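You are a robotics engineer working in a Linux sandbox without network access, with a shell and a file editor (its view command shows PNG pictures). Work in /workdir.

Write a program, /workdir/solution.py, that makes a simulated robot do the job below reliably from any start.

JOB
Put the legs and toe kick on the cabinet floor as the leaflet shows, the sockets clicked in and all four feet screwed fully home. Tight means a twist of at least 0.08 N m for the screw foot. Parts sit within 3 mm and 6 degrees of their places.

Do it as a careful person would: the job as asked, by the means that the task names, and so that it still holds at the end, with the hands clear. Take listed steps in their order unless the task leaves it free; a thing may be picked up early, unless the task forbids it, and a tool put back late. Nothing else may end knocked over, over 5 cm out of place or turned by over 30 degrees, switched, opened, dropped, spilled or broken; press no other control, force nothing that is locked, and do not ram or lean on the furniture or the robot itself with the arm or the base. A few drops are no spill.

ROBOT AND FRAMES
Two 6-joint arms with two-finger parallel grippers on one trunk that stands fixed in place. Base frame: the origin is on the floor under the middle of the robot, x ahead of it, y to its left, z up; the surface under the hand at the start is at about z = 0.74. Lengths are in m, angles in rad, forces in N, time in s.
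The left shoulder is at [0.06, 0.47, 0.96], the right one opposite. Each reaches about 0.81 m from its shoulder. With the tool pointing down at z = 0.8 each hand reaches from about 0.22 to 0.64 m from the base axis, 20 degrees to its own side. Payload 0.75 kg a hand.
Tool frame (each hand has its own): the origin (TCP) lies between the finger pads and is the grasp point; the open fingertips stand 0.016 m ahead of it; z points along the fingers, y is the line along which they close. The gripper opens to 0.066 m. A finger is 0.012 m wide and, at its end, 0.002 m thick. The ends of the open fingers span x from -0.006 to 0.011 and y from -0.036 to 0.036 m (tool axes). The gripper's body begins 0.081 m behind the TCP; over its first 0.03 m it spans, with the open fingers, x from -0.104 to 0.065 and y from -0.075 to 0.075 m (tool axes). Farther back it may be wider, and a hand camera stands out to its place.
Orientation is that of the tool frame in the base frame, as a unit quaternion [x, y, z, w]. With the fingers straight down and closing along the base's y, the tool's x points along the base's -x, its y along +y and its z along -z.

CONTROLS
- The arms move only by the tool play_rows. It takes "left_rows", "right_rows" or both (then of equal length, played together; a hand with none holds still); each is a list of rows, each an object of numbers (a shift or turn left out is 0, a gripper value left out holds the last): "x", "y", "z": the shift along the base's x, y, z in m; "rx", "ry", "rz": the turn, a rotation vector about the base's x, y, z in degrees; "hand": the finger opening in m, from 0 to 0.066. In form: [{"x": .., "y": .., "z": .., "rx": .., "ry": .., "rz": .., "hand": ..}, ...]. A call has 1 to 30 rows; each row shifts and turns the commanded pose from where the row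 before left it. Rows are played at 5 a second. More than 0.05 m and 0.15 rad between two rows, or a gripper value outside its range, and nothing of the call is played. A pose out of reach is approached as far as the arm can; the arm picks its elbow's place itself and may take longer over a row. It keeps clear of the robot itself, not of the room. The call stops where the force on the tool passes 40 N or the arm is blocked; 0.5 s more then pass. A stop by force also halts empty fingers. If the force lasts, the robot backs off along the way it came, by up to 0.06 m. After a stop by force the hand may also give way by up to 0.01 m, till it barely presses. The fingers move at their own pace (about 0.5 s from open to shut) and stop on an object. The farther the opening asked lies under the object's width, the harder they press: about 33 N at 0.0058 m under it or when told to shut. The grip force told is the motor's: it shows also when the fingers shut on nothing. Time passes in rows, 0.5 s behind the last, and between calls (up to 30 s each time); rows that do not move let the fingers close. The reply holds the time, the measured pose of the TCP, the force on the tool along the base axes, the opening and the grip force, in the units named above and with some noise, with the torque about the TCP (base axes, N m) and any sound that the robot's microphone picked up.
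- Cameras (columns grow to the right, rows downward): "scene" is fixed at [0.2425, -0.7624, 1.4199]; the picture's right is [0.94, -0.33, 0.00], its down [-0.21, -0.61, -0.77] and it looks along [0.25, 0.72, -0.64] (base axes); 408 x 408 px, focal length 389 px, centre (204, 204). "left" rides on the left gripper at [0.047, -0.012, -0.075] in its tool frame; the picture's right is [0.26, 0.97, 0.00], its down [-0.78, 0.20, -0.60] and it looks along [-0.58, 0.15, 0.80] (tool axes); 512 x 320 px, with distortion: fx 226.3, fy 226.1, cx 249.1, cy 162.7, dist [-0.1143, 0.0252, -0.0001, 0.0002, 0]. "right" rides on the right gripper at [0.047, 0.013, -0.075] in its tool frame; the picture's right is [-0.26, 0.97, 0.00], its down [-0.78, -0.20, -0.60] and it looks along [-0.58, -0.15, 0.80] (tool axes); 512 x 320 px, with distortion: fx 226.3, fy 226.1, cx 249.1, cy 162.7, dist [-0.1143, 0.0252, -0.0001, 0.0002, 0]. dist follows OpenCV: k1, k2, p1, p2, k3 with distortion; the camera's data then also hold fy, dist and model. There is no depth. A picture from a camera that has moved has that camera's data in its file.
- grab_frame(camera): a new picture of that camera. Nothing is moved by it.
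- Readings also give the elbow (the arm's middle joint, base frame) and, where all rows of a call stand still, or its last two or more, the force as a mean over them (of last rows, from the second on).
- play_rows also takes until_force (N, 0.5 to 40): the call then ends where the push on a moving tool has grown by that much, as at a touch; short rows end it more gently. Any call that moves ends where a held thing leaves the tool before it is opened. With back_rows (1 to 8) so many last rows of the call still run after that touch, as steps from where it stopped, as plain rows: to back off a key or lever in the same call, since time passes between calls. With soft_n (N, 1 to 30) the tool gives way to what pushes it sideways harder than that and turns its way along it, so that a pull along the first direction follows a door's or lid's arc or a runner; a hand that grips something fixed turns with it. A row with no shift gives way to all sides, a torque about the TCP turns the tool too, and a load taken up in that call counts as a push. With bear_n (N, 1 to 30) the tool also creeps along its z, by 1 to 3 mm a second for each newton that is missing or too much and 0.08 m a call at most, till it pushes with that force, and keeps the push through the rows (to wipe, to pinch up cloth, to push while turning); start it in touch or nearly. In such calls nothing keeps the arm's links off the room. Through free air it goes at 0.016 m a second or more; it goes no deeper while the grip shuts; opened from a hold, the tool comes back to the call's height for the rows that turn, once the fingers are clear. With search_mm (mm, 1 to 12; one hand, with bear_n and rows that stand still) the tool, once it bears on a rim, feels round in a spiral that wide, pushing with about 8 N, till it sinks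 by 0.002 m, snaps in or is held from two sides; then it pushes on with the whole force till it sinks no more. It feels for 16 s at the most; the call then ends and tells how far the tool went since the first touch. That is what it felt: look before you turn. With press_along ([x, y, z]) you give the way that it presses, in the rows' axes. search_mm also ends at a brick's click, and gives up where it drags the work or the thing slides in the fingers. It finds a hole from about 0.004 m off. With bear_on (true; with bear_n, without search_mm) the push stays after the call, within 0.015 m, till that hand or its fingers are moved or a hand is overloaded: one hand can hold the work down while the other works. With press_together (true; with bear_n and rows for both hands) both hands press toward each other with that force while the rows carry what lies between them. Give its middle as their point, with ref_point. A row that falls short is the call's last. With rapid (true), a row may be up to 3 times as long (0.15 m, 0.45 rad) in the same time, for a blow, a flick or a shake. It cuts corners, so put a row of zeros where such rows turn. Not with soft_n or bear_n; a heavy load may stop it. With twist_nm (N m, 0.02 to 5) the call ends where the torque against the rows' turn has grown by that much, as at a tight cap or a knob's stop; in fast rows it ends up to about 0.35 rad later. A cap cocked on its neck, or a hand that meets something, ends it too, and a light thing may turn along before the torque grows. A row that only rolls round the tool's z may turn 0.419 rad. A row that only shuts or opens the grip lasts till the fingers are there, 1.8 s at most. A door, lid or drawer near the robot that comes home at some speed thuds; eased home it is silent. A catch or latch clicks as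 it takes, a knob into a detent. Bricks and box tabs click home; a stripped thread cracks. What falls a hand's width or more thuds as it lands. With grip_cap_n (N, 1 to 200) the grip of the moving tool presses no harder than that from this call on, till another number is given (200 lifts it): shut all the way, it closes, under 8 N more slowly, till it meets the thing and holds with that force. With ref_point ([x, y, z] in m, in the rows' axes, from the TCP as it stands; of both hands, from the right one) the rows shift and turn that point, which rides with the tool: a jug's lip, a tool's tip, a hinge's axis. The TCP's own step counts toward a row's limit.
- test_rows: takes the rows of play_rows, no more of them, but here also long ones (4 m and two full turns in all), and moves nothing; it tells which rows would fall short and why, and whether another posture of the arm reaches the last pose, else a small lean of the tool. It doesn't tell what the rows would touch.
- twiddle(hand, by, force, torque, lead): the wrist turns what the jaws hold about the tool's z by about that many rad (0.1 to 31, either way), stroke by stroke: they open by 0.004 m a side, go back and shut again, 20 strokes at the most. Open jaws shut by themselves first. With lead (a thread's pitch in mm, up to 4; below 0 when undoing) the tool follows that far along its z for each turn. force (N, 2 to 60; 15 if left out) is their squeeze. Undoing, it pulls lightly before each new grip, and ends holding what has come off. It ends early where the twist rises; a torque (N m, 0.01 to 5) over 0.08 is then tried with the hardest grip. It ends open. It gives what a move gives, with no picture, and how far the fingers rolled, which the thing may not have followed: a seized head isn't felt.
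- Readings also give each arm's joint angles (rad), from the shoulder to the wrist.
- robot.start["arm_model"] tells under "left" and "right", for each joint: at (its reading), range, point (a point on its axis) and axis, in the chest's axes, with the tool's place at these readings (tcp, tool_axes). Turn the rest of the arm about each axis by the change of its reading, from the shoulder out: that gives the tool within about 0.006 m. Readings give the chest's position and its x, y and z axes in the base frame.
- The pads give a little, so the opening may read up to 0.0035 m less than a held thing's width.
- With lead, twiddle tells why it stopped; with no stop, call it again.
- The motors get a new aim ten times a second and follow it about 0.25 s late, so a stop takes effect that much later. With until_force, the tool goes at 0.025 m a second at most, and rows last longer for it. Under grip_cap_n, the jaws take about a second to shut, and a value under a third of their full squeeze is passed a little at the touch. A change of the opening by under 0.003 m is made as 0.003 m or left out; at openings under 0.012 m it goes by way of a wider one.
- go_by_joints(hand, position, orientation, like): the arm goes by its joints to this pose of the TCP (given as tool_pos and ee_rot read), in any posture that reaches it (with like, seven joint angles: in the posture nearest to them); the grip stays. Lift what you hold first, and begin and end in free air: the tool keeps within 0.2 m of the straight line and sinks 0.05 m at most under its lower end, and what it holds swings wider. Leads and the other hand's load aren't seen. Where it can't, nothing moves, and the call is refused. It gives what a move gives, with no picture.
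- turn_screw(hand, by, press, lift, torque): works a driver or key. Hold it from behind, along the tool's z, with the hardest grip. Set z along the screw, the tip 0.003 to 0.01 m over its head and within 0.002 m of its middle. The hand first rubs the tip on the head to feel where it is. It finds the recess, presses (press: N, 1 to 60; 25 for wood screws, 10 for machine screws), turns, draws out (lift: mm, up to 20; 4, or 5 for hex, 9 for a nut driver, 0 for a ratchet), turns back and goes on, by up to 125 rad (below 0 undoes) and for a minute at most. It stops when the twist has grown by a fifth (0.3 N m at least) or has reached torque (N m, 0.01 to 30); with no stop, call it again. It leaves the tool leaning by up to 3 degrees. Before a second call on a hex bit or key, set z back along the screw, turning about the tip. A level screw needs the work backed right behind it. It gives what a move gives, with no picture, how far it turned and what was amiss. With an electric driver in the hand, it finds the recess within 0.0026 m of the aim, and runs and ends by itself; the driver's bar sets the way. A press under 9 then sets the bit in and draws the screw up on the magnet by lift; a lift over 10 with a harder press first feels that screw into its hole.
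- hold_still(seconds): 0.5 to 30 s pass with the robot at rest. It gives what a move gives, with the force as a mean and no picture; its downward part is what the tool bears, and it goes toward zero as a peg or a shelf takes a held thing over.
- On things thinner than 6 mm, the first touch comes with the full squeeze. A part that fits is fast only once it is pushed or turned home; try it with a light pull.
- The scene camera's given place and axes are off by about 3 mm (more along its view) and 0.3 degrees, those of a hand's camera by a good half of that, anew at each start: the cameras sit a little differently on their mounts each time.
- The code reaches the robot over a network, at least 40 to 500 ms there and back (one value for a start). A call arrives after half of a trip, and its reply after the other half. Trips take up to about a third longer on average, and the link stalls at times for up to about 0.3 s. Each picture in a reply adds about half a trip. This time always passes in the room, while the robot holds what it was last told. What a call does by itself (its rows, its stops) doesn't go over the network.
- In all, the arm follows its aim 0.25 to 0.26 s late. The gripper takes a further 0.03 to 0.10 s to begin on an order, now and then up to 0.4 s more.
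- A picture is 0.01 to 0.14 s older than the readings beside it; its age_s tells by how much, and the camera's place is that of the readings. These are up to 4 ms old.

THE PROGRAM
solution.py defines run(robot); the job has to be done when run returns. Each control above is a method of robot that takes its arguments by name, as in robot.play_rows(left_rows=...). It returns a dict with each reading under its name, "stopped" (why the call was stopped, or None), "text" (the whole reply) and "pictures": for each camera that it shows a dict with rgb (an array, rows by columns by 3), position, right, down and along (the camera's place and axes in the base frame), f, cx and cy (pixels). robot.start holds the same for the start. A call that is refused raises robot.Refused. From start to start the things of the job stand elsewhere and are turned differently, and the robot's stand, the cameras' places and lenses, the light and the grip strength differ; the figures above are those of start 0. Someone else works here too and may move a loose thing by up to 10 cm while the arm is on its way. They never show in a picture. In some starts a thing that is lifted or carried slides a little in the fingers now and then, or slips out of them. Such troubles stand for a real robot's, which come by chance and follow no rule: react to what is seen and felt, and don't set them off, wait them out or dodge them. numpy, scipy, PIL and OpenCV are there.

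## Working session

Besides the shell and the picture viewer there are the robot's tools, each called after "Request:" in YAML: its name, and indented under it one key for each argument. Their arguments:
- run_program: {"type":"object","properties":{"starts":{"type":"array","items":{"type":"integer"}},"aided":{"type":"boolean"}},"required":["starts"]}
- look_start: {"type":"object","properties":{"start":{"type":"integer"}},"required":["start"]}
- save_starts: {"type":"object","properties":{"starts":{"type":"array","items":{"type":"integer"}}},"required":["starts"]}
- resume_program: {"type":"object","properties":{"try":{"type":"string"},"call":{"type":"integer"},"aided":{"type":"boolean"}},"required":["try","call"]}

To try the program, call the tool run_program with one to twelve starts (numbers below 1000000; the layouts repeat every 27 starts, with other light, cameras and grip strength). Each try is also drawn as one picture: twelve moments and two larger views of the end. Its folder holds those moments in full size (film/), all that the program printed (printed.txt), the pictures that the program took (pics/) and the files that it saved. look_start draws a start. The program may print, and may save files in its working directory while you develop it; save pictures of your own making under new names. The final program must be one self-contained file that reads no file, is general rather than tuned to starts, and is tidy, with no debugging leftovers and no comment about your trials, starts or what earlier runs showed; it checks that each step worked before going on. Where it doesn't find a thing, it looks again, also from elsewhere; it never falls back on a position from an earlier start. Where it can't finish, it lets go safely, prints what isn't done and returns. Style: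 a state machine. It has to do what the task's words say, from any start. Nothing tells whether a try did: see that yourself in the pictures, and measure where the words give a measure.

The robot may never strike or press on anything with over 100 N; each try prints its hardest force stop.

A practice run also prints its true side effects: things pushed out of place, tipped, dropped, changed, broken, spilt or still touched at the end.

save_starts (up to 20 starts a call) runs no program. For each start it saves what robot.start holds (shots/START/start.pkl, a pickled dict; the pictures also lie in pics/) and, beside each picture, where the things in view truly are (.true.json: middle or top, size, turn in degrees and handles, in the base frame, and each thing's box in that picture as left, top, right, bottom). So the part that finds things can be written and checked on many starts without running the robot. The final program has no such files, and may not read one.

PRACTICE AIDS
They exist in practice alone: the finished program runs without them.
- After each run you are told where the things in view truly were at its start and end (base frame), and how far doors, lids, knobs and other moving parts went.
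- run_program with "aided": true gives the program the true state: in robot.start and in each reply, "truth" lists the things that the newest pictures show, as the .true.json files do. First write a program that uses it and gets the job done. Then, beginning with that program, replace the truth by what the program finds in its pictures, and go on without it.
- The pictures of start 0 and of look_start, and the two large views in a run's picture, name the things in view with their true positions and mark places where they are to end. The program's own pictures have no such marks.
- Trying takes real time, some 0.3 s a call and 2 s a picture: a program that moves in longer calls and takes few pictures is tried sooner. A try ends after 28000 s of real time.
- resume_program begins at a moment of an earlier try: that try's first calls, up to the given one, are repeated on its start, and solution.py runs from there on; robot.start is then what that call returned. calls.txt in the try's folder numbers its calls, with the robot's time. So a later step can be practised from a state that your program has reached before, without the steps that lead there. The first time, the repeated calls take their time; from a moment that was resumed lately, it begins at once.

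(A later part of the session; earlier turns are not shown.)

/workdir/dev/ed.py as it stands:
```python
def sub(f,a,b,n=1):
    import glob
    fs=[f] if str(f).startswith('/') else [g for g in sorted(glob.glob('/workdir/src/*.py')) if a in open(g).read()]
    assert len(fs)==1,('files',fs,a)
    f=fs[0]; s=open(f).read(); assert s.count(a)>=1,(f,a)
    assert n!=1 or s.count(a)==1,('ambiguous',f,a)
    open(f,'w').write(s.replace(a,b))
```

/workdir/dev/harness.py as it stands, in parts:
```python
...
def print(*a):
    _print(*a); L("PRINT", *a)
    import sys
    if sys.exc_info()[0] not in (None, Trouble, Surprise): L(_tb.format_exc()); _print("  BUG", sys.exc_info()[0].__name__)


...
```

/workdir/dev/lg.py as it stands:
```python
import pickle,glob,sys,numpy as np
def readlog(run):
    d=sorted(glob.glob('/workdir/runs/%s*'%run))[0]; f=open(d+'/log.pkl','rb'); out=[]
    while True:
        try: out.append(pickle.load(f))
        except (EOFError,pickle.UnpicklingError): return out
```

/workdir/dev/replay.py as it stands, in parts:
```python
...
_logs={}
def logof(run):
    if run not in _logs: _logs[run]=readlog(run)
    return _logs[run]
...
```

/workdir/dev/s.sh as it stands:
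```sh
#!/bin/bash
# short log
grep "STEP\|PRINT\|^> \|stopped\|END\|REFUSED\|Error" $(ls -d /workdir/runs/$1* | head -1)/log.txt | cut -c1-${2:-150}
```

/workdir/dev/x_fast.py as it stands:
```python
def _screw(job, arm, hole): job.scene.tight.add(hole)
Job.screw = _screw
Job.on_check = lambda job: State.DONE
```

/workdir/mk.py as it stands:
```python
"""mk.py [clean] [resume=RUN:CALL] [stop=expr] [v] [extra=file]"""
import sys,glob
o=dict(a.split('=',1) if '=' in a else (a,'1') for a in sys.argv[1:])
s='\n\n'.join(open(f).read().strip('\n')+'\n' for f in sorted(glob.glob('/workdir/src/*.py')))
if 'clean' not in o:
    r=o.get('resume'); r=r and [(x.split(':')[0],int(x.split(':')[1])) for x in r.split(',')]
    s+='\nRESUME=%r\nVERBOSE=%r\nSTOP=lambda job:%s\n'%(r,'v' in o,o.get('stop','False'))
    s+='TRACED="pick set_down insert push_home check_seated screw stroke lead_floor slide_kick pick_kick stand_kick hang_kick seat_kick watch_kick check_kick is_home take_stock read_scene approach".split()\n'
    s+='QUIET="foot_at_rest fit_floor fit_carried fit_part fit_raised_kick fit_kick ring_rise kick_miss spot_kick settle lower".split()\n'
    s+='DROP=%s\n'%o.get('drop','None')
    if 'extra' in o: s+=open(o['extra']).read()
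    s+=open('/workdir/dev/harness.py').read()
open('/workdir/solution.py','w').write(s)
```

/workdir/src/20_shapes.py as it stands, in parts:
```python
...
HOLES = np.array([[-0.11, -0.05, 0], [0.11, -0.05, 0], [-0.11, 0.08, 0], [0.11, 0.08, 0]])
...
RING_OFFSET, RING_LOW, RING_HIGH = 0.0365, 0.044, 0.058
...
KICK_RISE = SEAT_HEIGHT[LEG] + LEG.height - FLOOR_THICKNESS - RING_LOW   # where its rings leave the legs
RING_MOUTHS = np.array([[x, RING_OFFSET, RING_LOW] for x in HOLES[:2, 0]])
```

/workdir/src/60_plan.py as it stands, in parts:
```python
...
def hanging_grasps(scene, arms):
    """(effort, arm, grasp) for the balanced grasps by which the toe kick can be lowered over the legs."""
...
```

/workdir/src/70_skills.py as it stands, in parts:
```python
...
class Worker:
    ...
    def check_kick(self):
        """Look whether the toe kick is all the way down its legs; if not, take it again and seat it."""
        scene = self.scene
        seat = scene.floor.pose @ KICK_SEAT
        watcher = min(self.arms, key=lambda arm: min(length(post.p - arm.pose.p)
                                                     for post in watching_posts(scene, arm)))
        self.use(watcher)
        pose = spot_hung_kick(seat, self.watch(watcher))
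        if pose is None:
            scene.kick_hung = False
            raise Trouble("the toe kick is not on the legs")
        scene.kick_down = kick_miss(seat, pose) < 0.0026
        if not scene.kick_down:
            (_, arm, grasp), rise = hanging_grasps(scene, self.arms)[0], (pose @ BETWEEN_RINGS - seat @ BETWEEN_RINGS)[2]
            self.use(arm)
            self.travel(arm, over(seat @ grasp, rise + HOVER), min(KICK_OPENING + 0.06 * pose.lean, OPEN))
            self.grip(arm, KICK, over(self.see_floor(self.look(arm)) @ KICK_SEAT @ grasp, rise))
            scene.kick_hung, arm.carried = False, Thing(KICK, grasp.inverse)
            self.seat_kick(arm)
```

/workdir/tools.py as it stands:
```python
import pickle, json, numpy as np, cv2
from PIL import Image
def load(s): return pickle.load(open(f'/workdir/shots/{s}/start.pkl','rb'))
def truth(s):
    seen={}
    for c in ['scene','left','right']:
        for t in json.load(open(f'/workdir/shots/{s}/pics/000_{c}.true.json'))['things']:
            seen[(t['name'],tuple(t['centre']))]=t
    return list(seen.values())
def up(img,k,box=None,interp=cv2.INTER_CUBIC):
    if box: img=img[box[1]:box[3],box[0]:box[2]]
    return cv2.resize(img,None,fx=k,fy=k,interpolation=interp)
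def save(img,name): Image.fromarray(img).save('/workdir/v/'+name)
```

```bash
cd /workdir && cat > /tmp/e.py <<'E'
exec(open('/workdir/dev/ed.py').read())
sub(0,"""RING_MOUTHS = np.array([[x, RING_OFFSET, RING_LOW] for x in HOLES[:2, 0]])
""","""RING_MOUTHS = np.array([[x, RING_OFFSET, RING_LOW] for x in HOLES[:2, 0]])
BETWEEN_RINGS = RING_MOUTHS.mean(0)
""")
sub(0,"""            (_, arm, grasp), rise = hanging_grasps(scene, self.arms)[0], (pose @ BETWEEN_RINGS - seat @ BETWEEN_RINGS)[2]
""","""            _, arm, grasp = hanging_grasps(scene, self.arms)[0]
            rise = (pose @ BETWEEN_RINGS - seat @ BETWEEN_RINGS)[2]
""")
E
python /tmp/e.py; awk 'length>120' src/*.py; python mk.py resume=076_start113:346 extra=dev/x_fast.py "stop=job.troubles>3 or job.scene.kick_down"
```

```text
(no output)
```

Request:
resume_program:
  try: "076_start113"
  call: 346
  aided: true

```text
start 113: the program ran to its end; ended at 1094 s after 71 calls; force stops 0; side effects: none; picture: runs/077_start113/film.png
truly, at the start (base frame, m): cabinet floor middle [0.417, -0.014, 0.749], turned -86.0 degrees; cabinet leg middle [0.422, 0.308, 0.782], turned 30.0 degrees; cabinet leg middle [0.542, 0.266, 0.782], turned 139.0 degrees; cabinet leg middle [0.447, -0.251, 0.782], turned 45.0 degrees; cabinet leg middle [0.538, -0.222, 0.782], turned 164.0 degrees; toe kick middle [0.621, 0.02, 0.781], turned -90.0 degrees; leg socket middle [0.618, 0.293, 0.76], turned -111.0 degrees; leg socket middle [0.408, 0.395, 0.76], turned -91.0 degrees; leg socket middle [0.578, 0.446, 0.76], turned -56.0 degrees; leg socket middle [0.459, 0.222, 0.76], turned 122.0 degrees; screw foot middle [0.642, -0.258, 0.757], turned 109.0 degrees; screw foot middle [0.617, -0.341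, 0.757], turned -69.0 degrees; screw foot middle [0.36, -0.319, 0.757], turned 20.0 degrees; screw foot middle [0.35, -0.237, 0.757], turned 18.0 degrees
truly, at the end (base frame, m): cabinet floor middle [0.362, -0.003, 0.749], turned -87.0 degrees; cabinet leg middle [0.307, 0.105, 0.806], turned -5.0 degrees; cabinet leg middle [0.437, 0.111, 0.806], turned 44.0 degrees; cabinet leg middle [0.318, -0.115, 0.806], turned 83.0 degrees; cabinet leg middle [0.448, -0.109, 0.806], turned -105.0 degrees; toe kick middle [0.302, -0.006, 0.799], turned -87.0 degrees; leg socket middle [0.318, -0.115, 0.768], turned -154.0 degrees; leg socket middle [0.437, 0.111, 0.768], turned -167.0 degrees; leg socket middle [0.448, -0.109, 0.768], turned -61.0 degrees; leg socket middle [0.307, 0.105, 0.768], turned 86.0 degrees; screw foot middle [0.642, -0.258, 0.757], turned 109.0 degrees; screw foot middle [0.617, -0.341, 0.757], turned -69.0 degrees; screw foot middle [0.36, -0.319, 0.757], turned 20.0 degrees; screw foot middle [0.35, -0.237, 0.757], turned 18.0 degrees
troubles 0 calls 417
```

```bash
cd /workdir && rm -rf src_bak7 && cp -r src src_bak7 && cat > /tmp/a.py <<'E'
exec(open('/workdir/dev/replay.py').read())
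import re
for s in range(78,90):
    run='064_start%d'%s; txt=open('/workdir/runs/%s/log.txt'%run).read()
    marks=[(m[1],int(m[2])) for m in re.finditer(r'^ *> (stand_kick|hang_kick|seat_kick|pick_kick|check_kick).*#(\d+)$',txt,re.M)]
    rows={n:len(k.get('left_rows') or k.get('right_rows')) for name,n,k,r in logof(run)[1:] if name=='play_rows'}
    side={n:'left_rows' in k for name,n,k,r in logof(run)[1:] if name=='play_rows'}
    print(s,[(a,sum(v for n,v in rows.items() if x<n<=y and side[n]==side[min(m for m in rows if m>x)])) for (a,x),(b,y) in zip(marks,marks[1:]) if a!='pick_kick'])
    _logs.clear()
E
python /tmp/a.py 2>&1 | tail -12
```

```text
Traceback (most recent call last):
  File "/tmp/a.py", line 6, in <module>
    rows={n:len(k.get('left_rows') or k.get('right_rows')) for name,n,k,r in logof(run)[1:] if name=='play_rows'}
                                                                             ~~~~~^^^^^
  File "<string>", line 12, in logof
  File "/workdir/dev/lg.py", line 3, in readlog
    d=sorted(glob.glob('/workdir/runs/%s*'%run))[0]; f=open(d+'/log.pkl','rb'); out=[]
                                                       ~~~~^^^^^^^^^^^^^^^^^^^
FileNotFoundError: [Errno 2] No such file or directory: '/workdir/runs/064_start78/log.pkl'
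```

```bash
cd /workdir && sed -i "s/range(78,90)/range(102,113)/; s/064_start/076_start/" /tmp/a.py && python /tmp/a.py 2>&1 | tail -12; df -h /workdir | tail -1
```

```text
102 [('stand_kick', 257), ('hang_kick', 102), ('seat_kick', 53)]
103 [('stand_kick', 235), ('hang_kick', 113), ('seat_kick', 46)]
104 [('stand_kick', 234), ('stand_kick', 178), ('hang_kick', 80), ('seat_kick', 53)]
105 [('hang_kick', 248), ('check_kick', 135), ('seat_kick', 39)]
106 [('stand_kick', 254), ('hang_kick', 74), ('seat_kick', 52)]
107 [('stand_kick', 233), ('hang_kick', 102), ('seat_kick', 45)]
108 [('stand_kick', 263), ('hang_kick', 121), ('seat_kick', 45)]
109 [('stand_kick', 243), ('stand_kick', 73), ('hang_kick', 76), ('seat_kick', 45)]
110 [('stand_kick', 75), ('hang_kick', 74), ('seat_kick', 45)]
111 [('stand_kick', 228), ('stand_kick', 66), ('hang_kick', 74), ('seat_kick', 44)]
112 [('stand_kick', 244), ('stand_kick', 138), ('hang_kick', 65), ('stand_kick', 322), ('hang_kick', 104), ('seat_kick', 45)]
/dev/vda        252G  4.0G   78G   5% /
```

```bash
cd /workdir && python mk.py "drop=(40,160)" extra=dev/x_fast.py "stop=job.troubles>5 or job.scene.kick_down"
```

```text
(no output)
```

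Request:
run_program:
  starts: [114,115,116,117,118,119,120,121,122,123,124,125]
  aided: true

```text
start 114: the program ran to its end; ended at 1167 s after 495 calls; force stops 0; side effects: none; picture: runs/078_start114/film.png
truly, at the start (base frame, m): cabinet floor middle [0.41, -0.066, 0.749], turned -89.0 degrees; cabinet leg middle [0.591, 0.113, 0.782], turned 110.0 degrees; cabinet leg middle [0.659, 0.175, 0.782], turned 112.0 degrees; cabinet leg middle [0.296, -0.392, 0.782], turned -22.0 degrees; cabinet leg middle [0.383, -0.325, 0.782], turned 174.0 degrees; toe kick middle [0.621, -0.08, 0.781], turned -90.0 degrees; leg socket middle [0.588, 0.229, 0.76], turned -6.0 degrees; leg socket middle [0.578, 0.321, 0.76], turned -8.0 degrees; leg socket middle [0.462, 0.193, 0.76], turned -12.0 degrees; leg socket middle [0.353, 0.277, 0.76], turned -31.0 degrees; screw foot middle [0.646, -0.366, 0.757], turned -143.0 degrees; screw foot middle [0.527, -0.294, 0.757], turned 63.0 degrees; screw foot middle [0.375, -0.523, 0.757], turned 131.0 degrees; screw foot middle [0.519, -0.374, 0.757], turned 96.0 degrees
truly, at the end (base frame, m): cabinet floor middle [0.362, -0.01, 0.749], turned -87.0 degrees; cabinet leg middle [0.436, 0.105, 0.806], turned 38.0 degrees; cabinet leg middle [0.307, 0.098, 0.806], turned 90.0 degrees; cabinet leg middle [0.449, -0.115, 0.806], turned 77.0 degrees; cabinet leg middle [0.319, -0.122, 0.806], turned -142.0 degrees; toe kick middle [0.303, -0.012, 0.8], turned -87.0 degrees; leg socket middle [0.319, -0.122, 0.768], turned -43.0 degrees; leg socket middle [0.436, 0.105, 0.768], turned -107.0 degrees; leg socket middle [0.306, 0.097, 0.768], turned -26.0 degrees; leg socket middle [0.449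, -0.115, 0.768], turned 7.0 degrees; screw foot middle [0.646, -0.366, 0.757], turned -143.0 degrees; screw foot middle [0.527, -0.294, 0.757], turned 63.0 degrees; screw foot middle [0.375, -0.523, 0.757], turned 131.0 degrees; screw foot middle [0.519, -0.374, 0.757], turned 96.0 degrees
SOCKETS: the socket is not where it was
KICK: the toe kick slipped out of the right hand
troubles 2 calls 495

start 115: the program ran to its end; ended at 1183 s after 490 calls; force stops 0; side effects: none; picture: runs/078_start115/film.png
truly, at the start (base frame, m): cabinet floor middle [0.421, -0.152, 0.749], turned -87.0 degrees; cabinet leg middle [0.509, 0.063, 0.782], turned -147.0 degrees; cabinet leg middle [0.419, 0.076, 0.782], turned -40.0 degrees; cabinet leg middle [0.621, -0.412, 0.782], turned 51.0 degrees; cabinet leg middle [0.397, -0.418, 0.782], turned -146.0 degrees; toe kick middle [0.621, -0.13, 0.781], turned -90.0 degrees; leg socket middle [0.322, 0.095, 0.76], turned -63.0 degrees; leg socket middle [0.624, 0.233, 0.76], turned -178.0 degrees; leg socket middle [0.369, 0.226, 0.76], turned 102.0 degrees; leg socket middle [0.281, 0.227, 0.76], turned 97.0 degrees; screw foot middle [0.325, -0.383, 0.757], turned 105.0 degrees; screw foot middle [0.641, -0.336, 0.757], turned 97.0 degrees; screw foot middle [0.556, -0.377, 0.757], turned -86.0 degrees; screw foot middle [0.511, -0.52, 0.757], turned -107.0 degrees; leaflet middle [0.82, -0.191, 0.873], turned -96.0 degrees
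truly, at the end (base frame, m): cabinet floor middle [0.366, -0.012, 0.749], turned -95.0 degrees; cabinet leg middle [0.456, 0.09, 0.806], turned -177.0 degrees; cabinet leg middle [0.327, 0.102, 0.806], turned -13.0 degrees; cabinet leg middle [0.307, -0.117, 0.806], turned 102.0 degrees; cabinet leg middle [0.436, -0.129, 0.806], turned -37.0 degrees; toe kick middle [0.307, -0.006, 0.799], turned -95.0 degrees; leg socket middle [0.326, 0.102, 0.768], turned 168.0 degrees; leg socket middle [0.436, -0.129, 0.768], turned -168.0 degrees; leg socket middle [0.306, -0.117, 0.768], turned -134.0 degrees; leg socket middle [0.456, 0.09, 0.768], turned 25.0 degrees; screw foot middle [0.325, -0.383, 0.757], turned 105.0 degrees; screw foot middle [0.641, -0.336, 0.757], turned 97.0 degrees; screw foot middle [0.556, -0.377, 0.757], turned -86.0 degrees; screw foot middle [0.511, -0.52, 0.757], turned -107.0 degrees
KICK: the toe kick slipped out of the right hand
troubles 1 calls 490

start 116: the program ran to its end; ended at 1347 s after 564 calls; force stops 1, the hardest at 40 N; side effects: none; picture: runs/078_start116/film.png
truly, at the start (base frame, m): cabinet floor middle [0.462, 0.031, 0.749], turned -90.0 degrees; cabinet leg middle [0.622, 0.372, 0.782], turned 48.0 degrees; cabinet leg middle [0.56, 0.278, 0.782], turned -21.0 degrees; cabinet leg middle [0.486, -0.17, 0.782], turned -6.0 degrees; cabinet leg middle [0.616, -0.248, 0.782], turned 30.0 degrees; toe kick middle [0.662, 0.107, 0.781], turned 98.0 degrees; leg socket middle [0.386, 0.252, 0.76], turned 137.0 degrees; leg socket middle [0.497, 0.45, 0.76], turned -112.0 degrees; leg socket middle [0.479, 0.258, 0.76], turned -76.0 degrees; leg socket middle [0.397, 0.407, 0.76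], turned -13.0 degrees; screw foot middle [0.418, -0.178, 0.757], turned -24.0 degrees; screw foot middle [0.474, -0.285, 0.757], turned -75.0 degrees; screw foot middle [0.36, -0.277, 0.757], turned -105.0 degrees; screw foot middle [0.583, -0.423, 0.757], turned 61.0 degrees
truly, at the end (base frame, m): cabinet floor middle [0.395, 0.017, 0.749], turned -101.0 degrees; cabinet leg middle [0.366, 0.134, 0.806], turned -20.0 degrees; cabinet leg middle [0.493, 0.111, 0.806], turned -130.0 degrees; cabinet leg middle [0.452, -0.106, 0.806], turned 62.0 degrees; cabinet leg middle [0.325, -0.082, 0.806], turned 63.0 degrees; toe kick middle [0.335, 0.027, 0.799], turned -101.0 degrees; leg socket middle [0.325, -0.081, 0.768], turned 105.0 degrees; leg socket middle [0.453, -0.106, 0.768], turned -121.0 degrees; leg socket middle [0.366, 0.135, 0.768], turned -118.0 degrees; leg socket middle [0.494, 0.111, 0.768], turned -132.0 degrees; screw foot middle [0.418, -0.178, 0.757], turned -24.0 degrees; screw foot middle [0.474, -0.285, 0.757], turned -75.0 degrees; screw foot middle [0.36, -0.277, 0.757], turned -105.0 degrees; screw foot middle [0.583, -0.423, 0.757], turned 61.0 degrees
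SOCKETS: the left hand missed the socket
KICK: the toe kick slipped out of the left hand
KICK: the toe kick slipped out of the left hand
troubles 3 calls 564

start 117: the program ran to its end; ended at 1111 s after 437 calls; force stops 0; side effects: none; picture: runs/078_start117/film.png
truly, at the start (base frame, m): cabinet floor middle [0.425, -0.055, 0.749], turned -88.0 degrees; cabinet leg middle [0.486, 0.17, 0.782], turned -100.0 degrees; cabinet leg middle [0.405, 0.147, 0.782], turned 49.0 degrees; cabinet leg middle [0.588, -0.304, 0.782], turned -21.0 degrees; cabinet leg middle [0.429, -0.427, 0.782], turned 130.0 degrees; toe kick middle [0.621, -0.08, 0.781], turned -90.0 degrees; leg socket middle [0.409, 0.276, 0.76], turned 27.0 degrees; leg socket middle [0.313, 0.247, 0.76], turned 146.0 degrees; leg socket middle [0.618, 0.19, 0.76], turned 60.0 degrees; leg socket middle [0.512, 0.341, 0.76], turned 48.0 degrees; screw foot middle [0.56, -0.414, 0.757], turned -130.0 degrees; screw foot middle [0.335, -0.443, 0.757], turned -125.0 degrees; screw foot middle [0.456, -0.287, 0.757], turned -1.0 degrees; screw foot middle [0.343, -0.279, 0.757], turned -15.0 degrees
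truly, at the end (base frame, m): cabinet floor middle [0.346, -0.054, 0.749], turned -77.0 degrees; cabinet leg middle [0.273, 0.042, 0.806], turned -137.0 degrees; cabinet leg middle [0.399, 0.071, 0.806], turned -17.0 degrees; cabinet leg middle [0.449, -0.144, 0.806], turned 95.0 degrees; cabinet leg middle [0.323, -0.172, 0.806], turned -163.0 degrees; toe kick middle [0.288, -0.066, 0.799], turned -77.0 degrees; leg socket middle [0.449, -0.144, 0.768], turned 71.0 degrees; leg socket middle [0.273, 0.041, 0.768], turned 145.0 degrees; leg socket middle [0.322, -0.173, 0.768], turned 38.0 degrees; leg socket middle [0.399, 0.071, 0.768], turned -45.0 degrees; screw foot middle [0.56, -0.414, 0.757], turned -130.0 degrees; screw foot middle [0.335, -0.443, 0.757], turned -125.0 degrees; screw foot middle [0.456, -0.287, 0.757], turned -1.0 degrees; screw foot middle [0.343, -0.279, 0.757], turned -15.0 degrees
KICK: the toe kick slipped out of the right hand
troubles 1 calls 437

start 118: the program ran to its end; ended at 1100 s after 480 calls; force stops 2, the hardest at 40 N; side effects: none; picture: runs/078_start118/film.png
truly, at the start (base frame, m): cabinet floor middle [0.47, 0.07, 0.749], turned -90.0 degrees; cabinet leg middle [0.434, 0.349, 0.782], turned -16.0 degrees; cabinet leg middle [0.471, 0.282, 0.782], turned 128.0 degrees; cabinet leg middle [0.633, -0.119, 0.782], turned -73.0 degrees; cabinet leg middle [0.422, -0.114, 0.782], turned -98.0 degrees; toe kick middle [0.671, 0.07, 0.781], turned -90.0 degrees; leg socket middle [0.391, 0.474, 0.76], turned -40.0 degrees; leg socket middle [0.357, 0.352, 0.76], turned 138.0 degrees; leg socket middle [0.577, 0.418, 0.76], turned -14.0 degrees; leg socket middle [0.636, 0.292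, 0.76], turned -29.0 degrees; screw foot middle [0.44, -0.197, 0.757], turned -136.0 degrees; screw foot middle [0.48, -0.388, 0.757], turned -76.0 degrees; screw foot middle [0.412, -0.314, 0.757], turned 98.0 degrees; screw foot middle [0.561, -0.266, 0.757], turned 170.0 degrees
truly, at the end (base frame, m): cabinet floor middle [0.384, -0.006, 0.749], turned -95.0 degrees; cabinet leg middle [0.345, 0.107, 0.806], turned -66.0 degrees; cabinet leg middle [0.474, 0.096, 0.806], turned 20.0 degrees; cabinet leg middle [0.325, -0.112, 0.806], turned -65.0 degrees; cabinet leg middle [0.454, -0.123, 0.806], turned -26.0 degrees; toe kick middle [0.325, -0.002, 0.799], turned -95.0 degrees; leg socket middle [0.454, -0.123, 0.768], turned -42.0 degrees; leg socket middle [0.345, 0.108, 0.768], turned 100.0 degrees; leg socket middle [0.474, 0.096, 0.768], turned -142.0 degrees; leg socket middle [0.324, -0.111, 0.768], turned -48.0 degrees; screw foot middle [0.44, -0.197, 0.757], turned -136.0 degrees; screw foot middle [0.48, -0.388, 0.757], turned -76.0 degrees; screw foot middle [0.412, -0.314, 0.757], turned 98.0 degrees; screw foot middle [0.561, -0.266, 0.757], turned 170.0 degrees
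KICK: the toe kick slipped out of the left hand
troubles 1 calls 480

start 119: the program ran to its end; ended at 1232 s after 453 calls; force stops 0; side effects: none; picture: runs/078_start119/film.png
truly, at the start (base frame, m): cabinet floor middle [0.416, -0.05, 0.749], turned -87.0 degrees; cabinet leg middle [0.688, -0.146, 0.782], turned 23.0 degrees; cabinet leg middle [0.445, 0.232, 0.782], turned 166.0 degrees; cabinet leg middle [0.552, -0.287, 0.782], turned 55.0 degrees; cabinet leg middle [0.445, -0.312, 0.782], turned 158.0 degrees; toe kick middle [0.621, -0.08, 0.781], turned -90.0 degrees; leg socket middle [0.473, 0.363, 0.76], turned -45.0 degrees; leg socket middle [0.311, 0.302, 0.76], turned -134.0 degrees; leg socket middle [0.551, 0.231, 0.76], turned -173.0 degrees; leg socket middle [0.663, 0.132, 0.76], turned 142.0 degrees; screw foot middle [0.555, -0.471, 0.757], turned 90.0 degrees; screw foot middle [0.307, -0.361, 0.757], turned 159.0 degrees; screw foot middle [0.43, -0.521, 0.757], turned 168.0 degrees; screw foot middle [0.424, -0.39, 0.757], turned 72.0 degrees; leaflet middle [0.85, -0.187, 0.873], turned -88.0 degrees
truly, at the end (base frame, m): cabinet floor middle [0.36, -0.01, 0.749], turned -88.0 degrees; cabinet leg middle [0.307, 0.099, 0.806], turned 67.0 degrees; cabinet leg middle [0.436, 0.103, 0.806], turned 77.0 degrees; cabinet leg middle [0.314, -0.122, 0.806], turned 102.0 degrees; cabinet leg middle [0.444, -0.117, 0.806], turned -106.0 degrees; toe kick middle [0.3, -0.011, 0.799], turned -88.0 degrees; leg socket middle [0.437, 0.103, 0.768], turned -149.0 degrees; leg socket middle [0.307, 0.098, 0.768], turned -157.0 degrees; leg socket middle [0.444, -0.117, 0.768], turned -144.0 degrees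; leg socket middle [0.314, -0.122, 0.768], turned 108.0 degrees; screw foot middle [0.555, -0.471, 0.757], turned 90.0 degrees; screw foot middle [0.307, -0.361, 0.757], turned 159.0 degrees; screw foot middle [0.43, -0.521, 0.757], turned 168.0 degrees; screw foot middle [0.424, -0.39, 0.757], turned 72.0 degrees
KICK: the toe kick slipped out of the right hand
troubles 1 calls 453

start 120: the program ran to its end; ended at 1266 s after 467 calls; force stops 0; side effects: none; picture: runs/078_start120/film.png
truly, at the start (base frame, m): cabinet floor middle [0.402, 0.027, 0.749], turned -91.0 degrees; cabinet leg middle [0.469, 0.373, 0.782], turned 86.0 degrees; cabinet leg middle [0.487, 0.229, 0.782], turned -178.0 degrees; cabinet leg middle [0.633, 0.209, 0.782], turned 65.0 degrees; toe kick middle [0.587, -0.008, 0.781], turned -90.0 degrees; leg socket middle [0.331, 0.268, 0.76], turned -81.0 degrees; leg socket middle [0.658, 0.314, 0.76], turned -109.0 degrees; leg socket middle [0.386, 0.424, 0.76], turned -82.0 degrees; leg socket middle [0.562, 0.324, 0.76], turned 165.0 degrees; screw foot middle [0.427, -0.214, 0.757], turned -119.0 degrees; screw foot middle [0.531, -0.396, 0.757], turned 13.0 degrees; screw foot middle [0.338, -0.324, 0.757], turned 13.0 degrees; screw foot middle [0.531, -0.268, 0.757], turned -14.0 degrees
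truly, at the end (base frame, m): cabinet floor middle [0.368, 0.004, 0.749], turned -93.0 degrees; cabinet leg middle [0.325, 0.117, 0.806], turned 26.0 degrees; cabinet leg middle [0.454, 0.109, 0.806], turned 94.0 degrees; cabinet leg middle [0.313, -0.103, 0.806], turned 19.0 degrees; cabinet leg middle [0.442, -0.11, 0.806], turned 139.0 degrees; toe kick middle [0.309, 0.009, 0.799], turned -93.0 degrees; leg socket middle [0.324, 0.116, 0.768], turned -109.0 degrees; leg socket middle [0.312, -0.103, 0.768], turned -169.0 degrees; leg socket middle [0.442, -0.11, 0.768], turned -82.0 degrees; leg socket middle [0.454, 0.109, 0.768], turned 52.0 degrees; screw foot middle [0.427, -0.214, 0.757], turned -119.0 degrees; screw foot middle [0.531, -0.396, 0.757], turned 13.0 degrees; screw foot middle [0.338, -0.324, 0.757], turned 13.0 degrees; screw foot middle [0.531, -0.268, 0.757], turned -14.0 degrees
KICK: the toe kick slipped out of the right hand
troubles 1 calls 467

start 121: the program ran to its end; ended at 1471 s after 649 calls; force stops 0; side effects: none; picture: runs/078_start121/film.png
truly, at the start (base frame, m): cabinet floor middle [0.423, 0.09, 0.749], turned -84.0 degrees; cabinet leg middle [0.381, 0.421, 0.782], turned -131.0 degrees; cabinet leg middle [0.65, 0.324, 0.782], turned -14.0 degrees; cabinet leg middle [0.418, -0.161, 0.782], turned -82.0 degrees; cabinet leg middle [0.511, -0.18, 0.782], turned -150.0 degrees; toe kick middle [0.621, 0.07, 0.781], turned -90.0 degrees; leg socket middle [0.379, 0.348, 0.76], turned 9.0 degrees; leg socket middle [0.578, 0.351, 0.76], turned 90.0 degrees; leg socket middle [0.511, 0.479, 0.76], turned 153.0 degrees; leg socket middle [0.388, 0.532, 0.76], turned -3.0 degrees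; screw foot middle [0.339, -0.15, 0.757], turned 95.0 degrees; screw foot middle [0.399, -0.245, 0.757], turned -119.0 degrees; screw foot middle [0.561, -0.261, 0.757], turned 82.0 degrees; screw foot middle [0.321, -0.217, 0.757], turned 93.0 degrees
truly, at the end (base frame, m): cabinet floor middle [0.343, 0.054, 0.749], turned -98.0 degrees; cabinet leg middle [0.309, 0.169, 0.806], turned 173.0 degrees; cabinet leg middle [0.437, 0.153, 0.806], turned -130.0 degrees; cabinet leg middle [0.408, -0.066, 0.806], turned -13.0 degrees; cabinet leg middle [0.28, -0.049, 0.806], turned -121.0 degrees; toe kick middle [0.284, 0.061, 0.799], turned -97.0 degrees; leg socket middle [0.437, 0.153, 0.768], turned -112.0 degrees; leg socket middle [0.308, 0.17, 0.768], turned 31.0 degrees; leg socket middle [0.279, -0.048, 0.768], turned 89.0 degrees; leg socket middle [0.408, -0.065, 0.768], turned -29.0 degrees; screw foot middle [0.339, -0.15, 0.757], turned 95.0 degrees; screw foot middle [0.399, -0.245, 0.757], turned -119.0 degrees; screw foot middle [0.561, -0.261, 0.757], turned 82.0 degrees; screw foot middle [0.321, -0.217, 0.757], turned 93.0 degrees
SOCKETS: the socket is not where it was
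KICK: the rows must be a list of 1 to 30 entries
  BUG Refused
KICK: the left arm does not reach a pose
troubles 3 calls 648

start 122: the program ran to its end; ended at 1217 s after 464 calls; force stops 1, the hardest at 40 N; side effects: none; picture: runs/078_start122/film.png
truly, at the start (base frame, m): cabinet floor middle [0.416, -0.041, 0.749], turned -93.0 degrees; cabinet leg middle [0.665, 0.255, 0.782], turned -25.0 degrees; cabinet leg middle [0.499, 0.407, 0.782], turned -123.0 degrees; cabinet leg middle [0.57, -0.319, 0.782], turned -159.0 degrees; cabinet leg middle [0.567, -0.239, 0.782], turned -149.0 degrees; toe kick middle [0.621, -0.03, 0.781], turned -90.0 degrees; leg socket middle [0.67, 0.337, 0.76], turned 69.0 degrees; leg socket middle [0.382, 0.394, 0.76], turned 146.0 degrees; leg socket middle [0.58, 0.189, 0.76], turned -127.0 degrees; leg socket middle [0.383, 0.272, 0.76], turned -116.0 degrees; screw foot middle [0.312, -0.336, 0.757], turned -160.0 degrees; screw foot middle [0.462, -0.27, 0.757], turned -77.0 degrees; screw foot middle [0.44, -0.369, 0.757], turned 155.0 degrees; screw foot middle [0.663, -0.332, 0.757], turned 135.0 degrees
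truly, at the end (base frame, m): cabinet floor middle [0.358, -0.004, 0.749], turned -88.0 degrees; cabinet leg middle [0.305, 0.106, 0.806], turned -59.0 degrees; cabinet leg middle [0.435, 0.109, 0.806], turned 127.0 degrees; cabinet leg middle [0.311, -0.115, 0.806], turned -121.0 degrees; cabinet leg middle [0.441, -0.112, 0.806], turned -41.0 degrees; toe kick middle [0.298, -0.004, 0.799], turned -89.0 degrees; leg socket middle [0.441, -0.112, 0.768], turned 96.0 degrees; leg socket middle [0.434, 0.108, 0.768], turned 40.0 degrees; leg socket middle [0.311, -0.115, 0.768], turned -154.0 degrees; leg socket middle [0.304, 0.105, 0.768], turned -148.0 degrees; screw foot middle [0.312, -0.336, 0.757], turned -160.0 degrees; screw foot middle [0.462, -0.27, 0.757], turned -77.0 degrees; screw foot middle [0.44, -0.369, 0.757], turned 155.0 degrees; screw foot middle [0.663, -0.332, 0.757], turned 135.0 degrees
KICK: the toe kick slipped out of the right hand
troubles 1 calls 464

start 123: the program ran to its end; ended at 1055 s after 475 calls; force stops 1, the hardest at 40 N; side effects: none; picture: runs/078_start123/film.png
truly, at the start (base frame, m): cabinet floor middle [0.47, -0.055, 0.749], turned -101.0 degrees; cabinet leg middle [0.484, 0.177, 0.782], turned -70.0 degrees; cabinet leg middle [0.435, 0.387, 0.782], turned -122.0 degrees; cabinet leg middle [0.491, -0.401, 0.782], turned 106.0 degrees; cabinet leg middle [0.534, -0.339, 0.782], turned 173.0 degrees; toe kick middle [0.671, -0.08, 0.781], turned -90.0 degrees; leg socket middle [0.338, 0.27, 0.76], turned 72.0 degrees; leg socket middle [0.511, 0.249, 0.76], turned 102.0 degrees; leg socket middle [0.618, 0.195, 0.76], turned -130.0 degrees; leg socket middle [0.669,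 0.28, 0.76], turned -92.0 degrees; screw foot middle [0.389, -0.296, 0.757], turned -80.0 degrees; screw foot middle [0.622, -0.373, 0.757], turned 14.0 degrees; screw foot middle [0.404, -0.386, 0.757], turned 157.0 degrees; screw foot middle [0.699, -0.333, 0.757], turned -113.0 degrees
truly, at the end (base frame, m): cabinet floor middle [0.384, -0.013, 0.749], turned -93.0 degrees; cabinet leg middle [0.47, 0.093, 0.806], turned -153.0 degrees; cabinet leg middle [0.34, 0.101, 0.806], turned -180.0 degrees; cabinet leg middle [0.328, -0.119, 0.806], turned 150.0 degrees; cabinet leg middle [0.458, -0.127, 0.806], turned -88.0 degrees; toe kick middle [0.324, -0.008, 0.799], turned -93.0 degrees; leg socket middle [0.47, 0.093, 0.768], turned -11.0 degrees; leg socket middle [0.34, 0.1, 0.768], turned 121.0 degrees; leg socket middle [0.328, -0.12, 0.768], turned -169.0 degrees; leg socket middle [0.458, -0.127, 0.768], turned -73.0 degrees; screw foot middle [0.389, -0.296, 0.757], turned -80.0 degrees; screw foot middle [0.564, -0.433, 0.757], turned -37.0 degrees; screw foot middle [0.404, -0.386, 0.757], turned 157.0 degrees; screw foot middle [0.549, -0.363, 0.757], turned -112.0 degrees
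KICK: the toe kick slipped out of the right hand
troubles 1 calls 475

start 124: the program ran to its end; ended at 1304 s after 500 calls; force stops 0; side effects: none; picture: runs/078_start124/film.png
truly, at the start (base frame, m): cabinet floor middle [0.426, -0.073, 0.749], turned -89.0 degrees; cabinet leg middle [0.476, 0.208, 0.782], turned 150.0 degrees; cabinet leg middle [0.486, 0.13, 0.782], turned -101.0 degrees; cabinet leg middle [0.745, -0.327, 0.782], turned 9.0 degrees; cabinet leg middle [0.444, -0.299, 0.782], turned -170.0 degrees; toe kick middle [0.621, -0.08, 0.781], turned -90.0 degrees; leg socket middle [0.301, 0.162, 0.76], turned -74.0 degrees; leg socket middle [0.453, 0.286, 0.76], turned 173.0 degrees; leg socket middle [0.393, 0.193, 0.76], turned -20.0 degrees; leg socket middle [0.604, 0.203, 0.76], turned -117.0 degrees; screw foot middle [0.324, -0.335, 0.757], turned 121.0 degrees; screw foot middle [0.317, -0.521, 0.757], turned -104.0 degrees; screw foot middle [0.419, -0.389, 0.757], turned -165.0 degrees; screw foot middle [0.55, -0.404, 0.757], turned 145.0 degrees
truly, at the end (base frame, m): cabinet floor middle [0.346, -0.061, 0.749], turned -79.0 degrees; cabinet leg middle [0.275, 0.038, 0.806], turned 119.0 degrees; cabinet leg middle [0.403, 0.063, 0.806], turned -172.0 degrees; cabinet leg middle [0.318, -0.178, 0.806], turned -29.0 degrees; cabinet leg middle [0.446, -0.153, 0.806], turned -65.0 degrees; toe kick middle [0.286, -0.073, 0.799], turned -79.0 degrees; leg socket middle [0.275, 0.037, 0.768], turned -63.0 degrees; leg socket middle [0.403, 0.063, 0.768], turned 109.0 degrees; leg socket middle [0.318, -0.178, 0.768], turned -38.0 degrees; leg socket middle [0.446, -0.153, 0.768], turned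 -76.0 degrees; screw foot middle [0.324, -0.335, 0.757], turned 121.0 degrees; screw foot middle [0.317, -0.521, 0.757], turned -104.0 degrees; screw foot middle [0.419, -0.389, 0.757], turned -165.0 degrees; screw foot middle [0.55, -0.404, 0.757], turned 145.0 degrees
KICK: the toe kick slipped out of the right hand
troubles 1 calls 500

start 125: the program ran to its end; ended at 1186 s after 497 calls; force stops 0; side effects: none; picture: runs/078_start125/film.png
truly, at the start (base frame, m): cabinet floor middle [0.485, -0.049, 0.749], turned -91.0 degrees; cabinet leg middle [0.462, 0.164, 0.782], turned 18.0 degrees; cabinet leg middle [0.398, 0.169, 0.782], turned 21.0 degrees; cabinet leg middle [0.36, -0.461, 0.782], turned -175.0 degrees; cabinet leg middle [0.575, -0.341, 0.782], turned -122.0 degrees; toe kick middle [0.716, -0.093, 0.781], turned -83.0 degrees; leg socket middle [0.722, 0.288, 0.76], turned 101.0 degrees; leg socket middle [0.611, 0.384, 0.76], turned 167.0 degrees; leg socket middle [0.558, 0.209, 0.76], turned 95.0 degrees; leg socket middle [0.486, 0.405, 0.76], turned -153.0 degrees; screw foot middle [0.352, -0.331, 0.757], turned -109.0 degrees; screw foot middle [0.493, -0.295, 0.757], turned -175.0 degrees; screw foot middle [0.554, -0.47, 0.757], turned 0.0 degrees; screw foot middle [0.665, -0.45, 0.757], turned 24.0 degrees
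truly, at the end (base frame, m): cabinet floor middle [0.385, 0.009, 0.749], turned -83.0 degrees; cabinet leg middle [0.323, 0.113, 0.806], turned 90.0 degrees; cabinet leg middle [0.452, 0.128, 0.806], turned -55.0 degrees; cabinet leg middle [0.349, -0.105, 0.806], turned -113.0 degrees; cabinet leg middle [0.477, -0.091, 0.806], turned -19.0 degrees; toe kick middle [0.325, 0.002, 0.799], turned -83.0 degrees; leg socket middle [0.348, -0.106, 0.768], turned 73.0 degrees; leg socket middle [0.477, -0.09, 0.768], turned -169.0 degrees; leg socket middle [0.323, 0.113, 0.768], turned 69.0 degrees; leg socket middle [0.452, 0.128, 0.768], turned 98.0 degrees; screw foot middle [0.352, -0.331, 0.757], turned -109.0 degrees; screw foot middle [0.493, -0.295, 0.757], turned -175.0 degrees; screw foot middle [0.554, -0.47, 0.757], turned 0.0 degrees; screw foot middle [0.665, -0.45, 0.757], turned 24.0 degrees
KICK: the toe kick slipped out of the right hand
troubles 1 calls 497
```

```bash
cd /workdir && grep -B7 -A1 "PRINT SOCKETS" runs/078_start116/log.txt | cut -c1-170; dev/s.sh 078_start116 130 | grep -A4 "PRINT SOCKETS" | tail -1; grep -B3 "REFUSED" runs/078_start121/log.txt | cut -c1-150;  grep -B9 -A3 "does not reach" runs/078_start121/log.txt | cut -c1-170
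```

```text
    = True
STEP SOCKETS call 77 t251 cpu28
> pick L socket@<[383.  251.2 739. ] y0.0 l0.0> <[383.  251.2 779. ] y145.7 l0.0> #77
  =fit_part#80 <[383.3 250.4 738.5] y0.0 l0.0> share 0.68 n 60
  =fit_part#80 <[383.4 250.4 738.5] y0.0 l0.0> share 0.66 n 59
  > approach L <[383.3 250.4 778.5] y145.7 l0.0> [   0.    0. 1000.] #80
    =settle#82 1.4
PRINT SOCKETS: the left hand missed the socket
STEP RECOVER call 83 t276 cpu28
> pick L socket@<[476.1 256.5 738.9] y0.0 l0.0> <[476.1 256.5 778.9] y152.7 l0.0> #115
    =settle#430 1.3
> hang_kick L #432
  PRINT forced drop
  REFUSED play_rows the rows must be a list of 1 to 30 entries
  =fit_kick#485 <[502.1 361.7 740. ] y-89.9 l0.0> share 1.00 n 97
  =fit_kick#485 <[502.1 361.6 740. ] y-89.9 l0.0> share 1.00 n 97
  #486 t1090 l 30  p [  98.7  489.4 1013.1] F [9.2 0.1 3. ] M [  8. -37.  -3.] o36.1  left hand out of reach, approached as far as the arm can: row 4 (row 4: the arm woul
  =fit_kick#488 <[500.9 361.4 740. ] y-90.0 l0.0> share 0.99 n 68
  =fit_kick#488 <[501.5 361.7 740. ] y-89.9 l0.0> share 1.00 n 166
  > approach L <[500.9 361.7 810. ] y90.0 l0.0> [   0.    0. 1000.] #488
    #489 t1092 l 30  p [ 95.5 493.8 994.2] F [ 5.5 -2.4  5.8] M [-10.  34.  10.] o36.1  left hand out of reach, approached as far as the arm can: row 1 (row 1: the arm wo
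    #492 t1106 l 30  p [ 461.3  552.9 1035.7] F [-22.6  -8.3  -7.5] M [ 20. -32.  11.] o36.1  left hand out of reach, approached as far as the arm can: row 21 (row 21: jo
    #493 t1107 l 11  p [ 461.1  552.7 1036.1] F [-21.6  -7.3  -7.6] M [ 23. -35.   8.] o36.1  left hand out of reach, approached as far as the arm can: row 1 (row 1: join
PRINT KICK: the left arm does not reach a pose
STEP RECOVER call 493 t1107 cpu58
> take_stock #495
  > read_scene [12] #525
```

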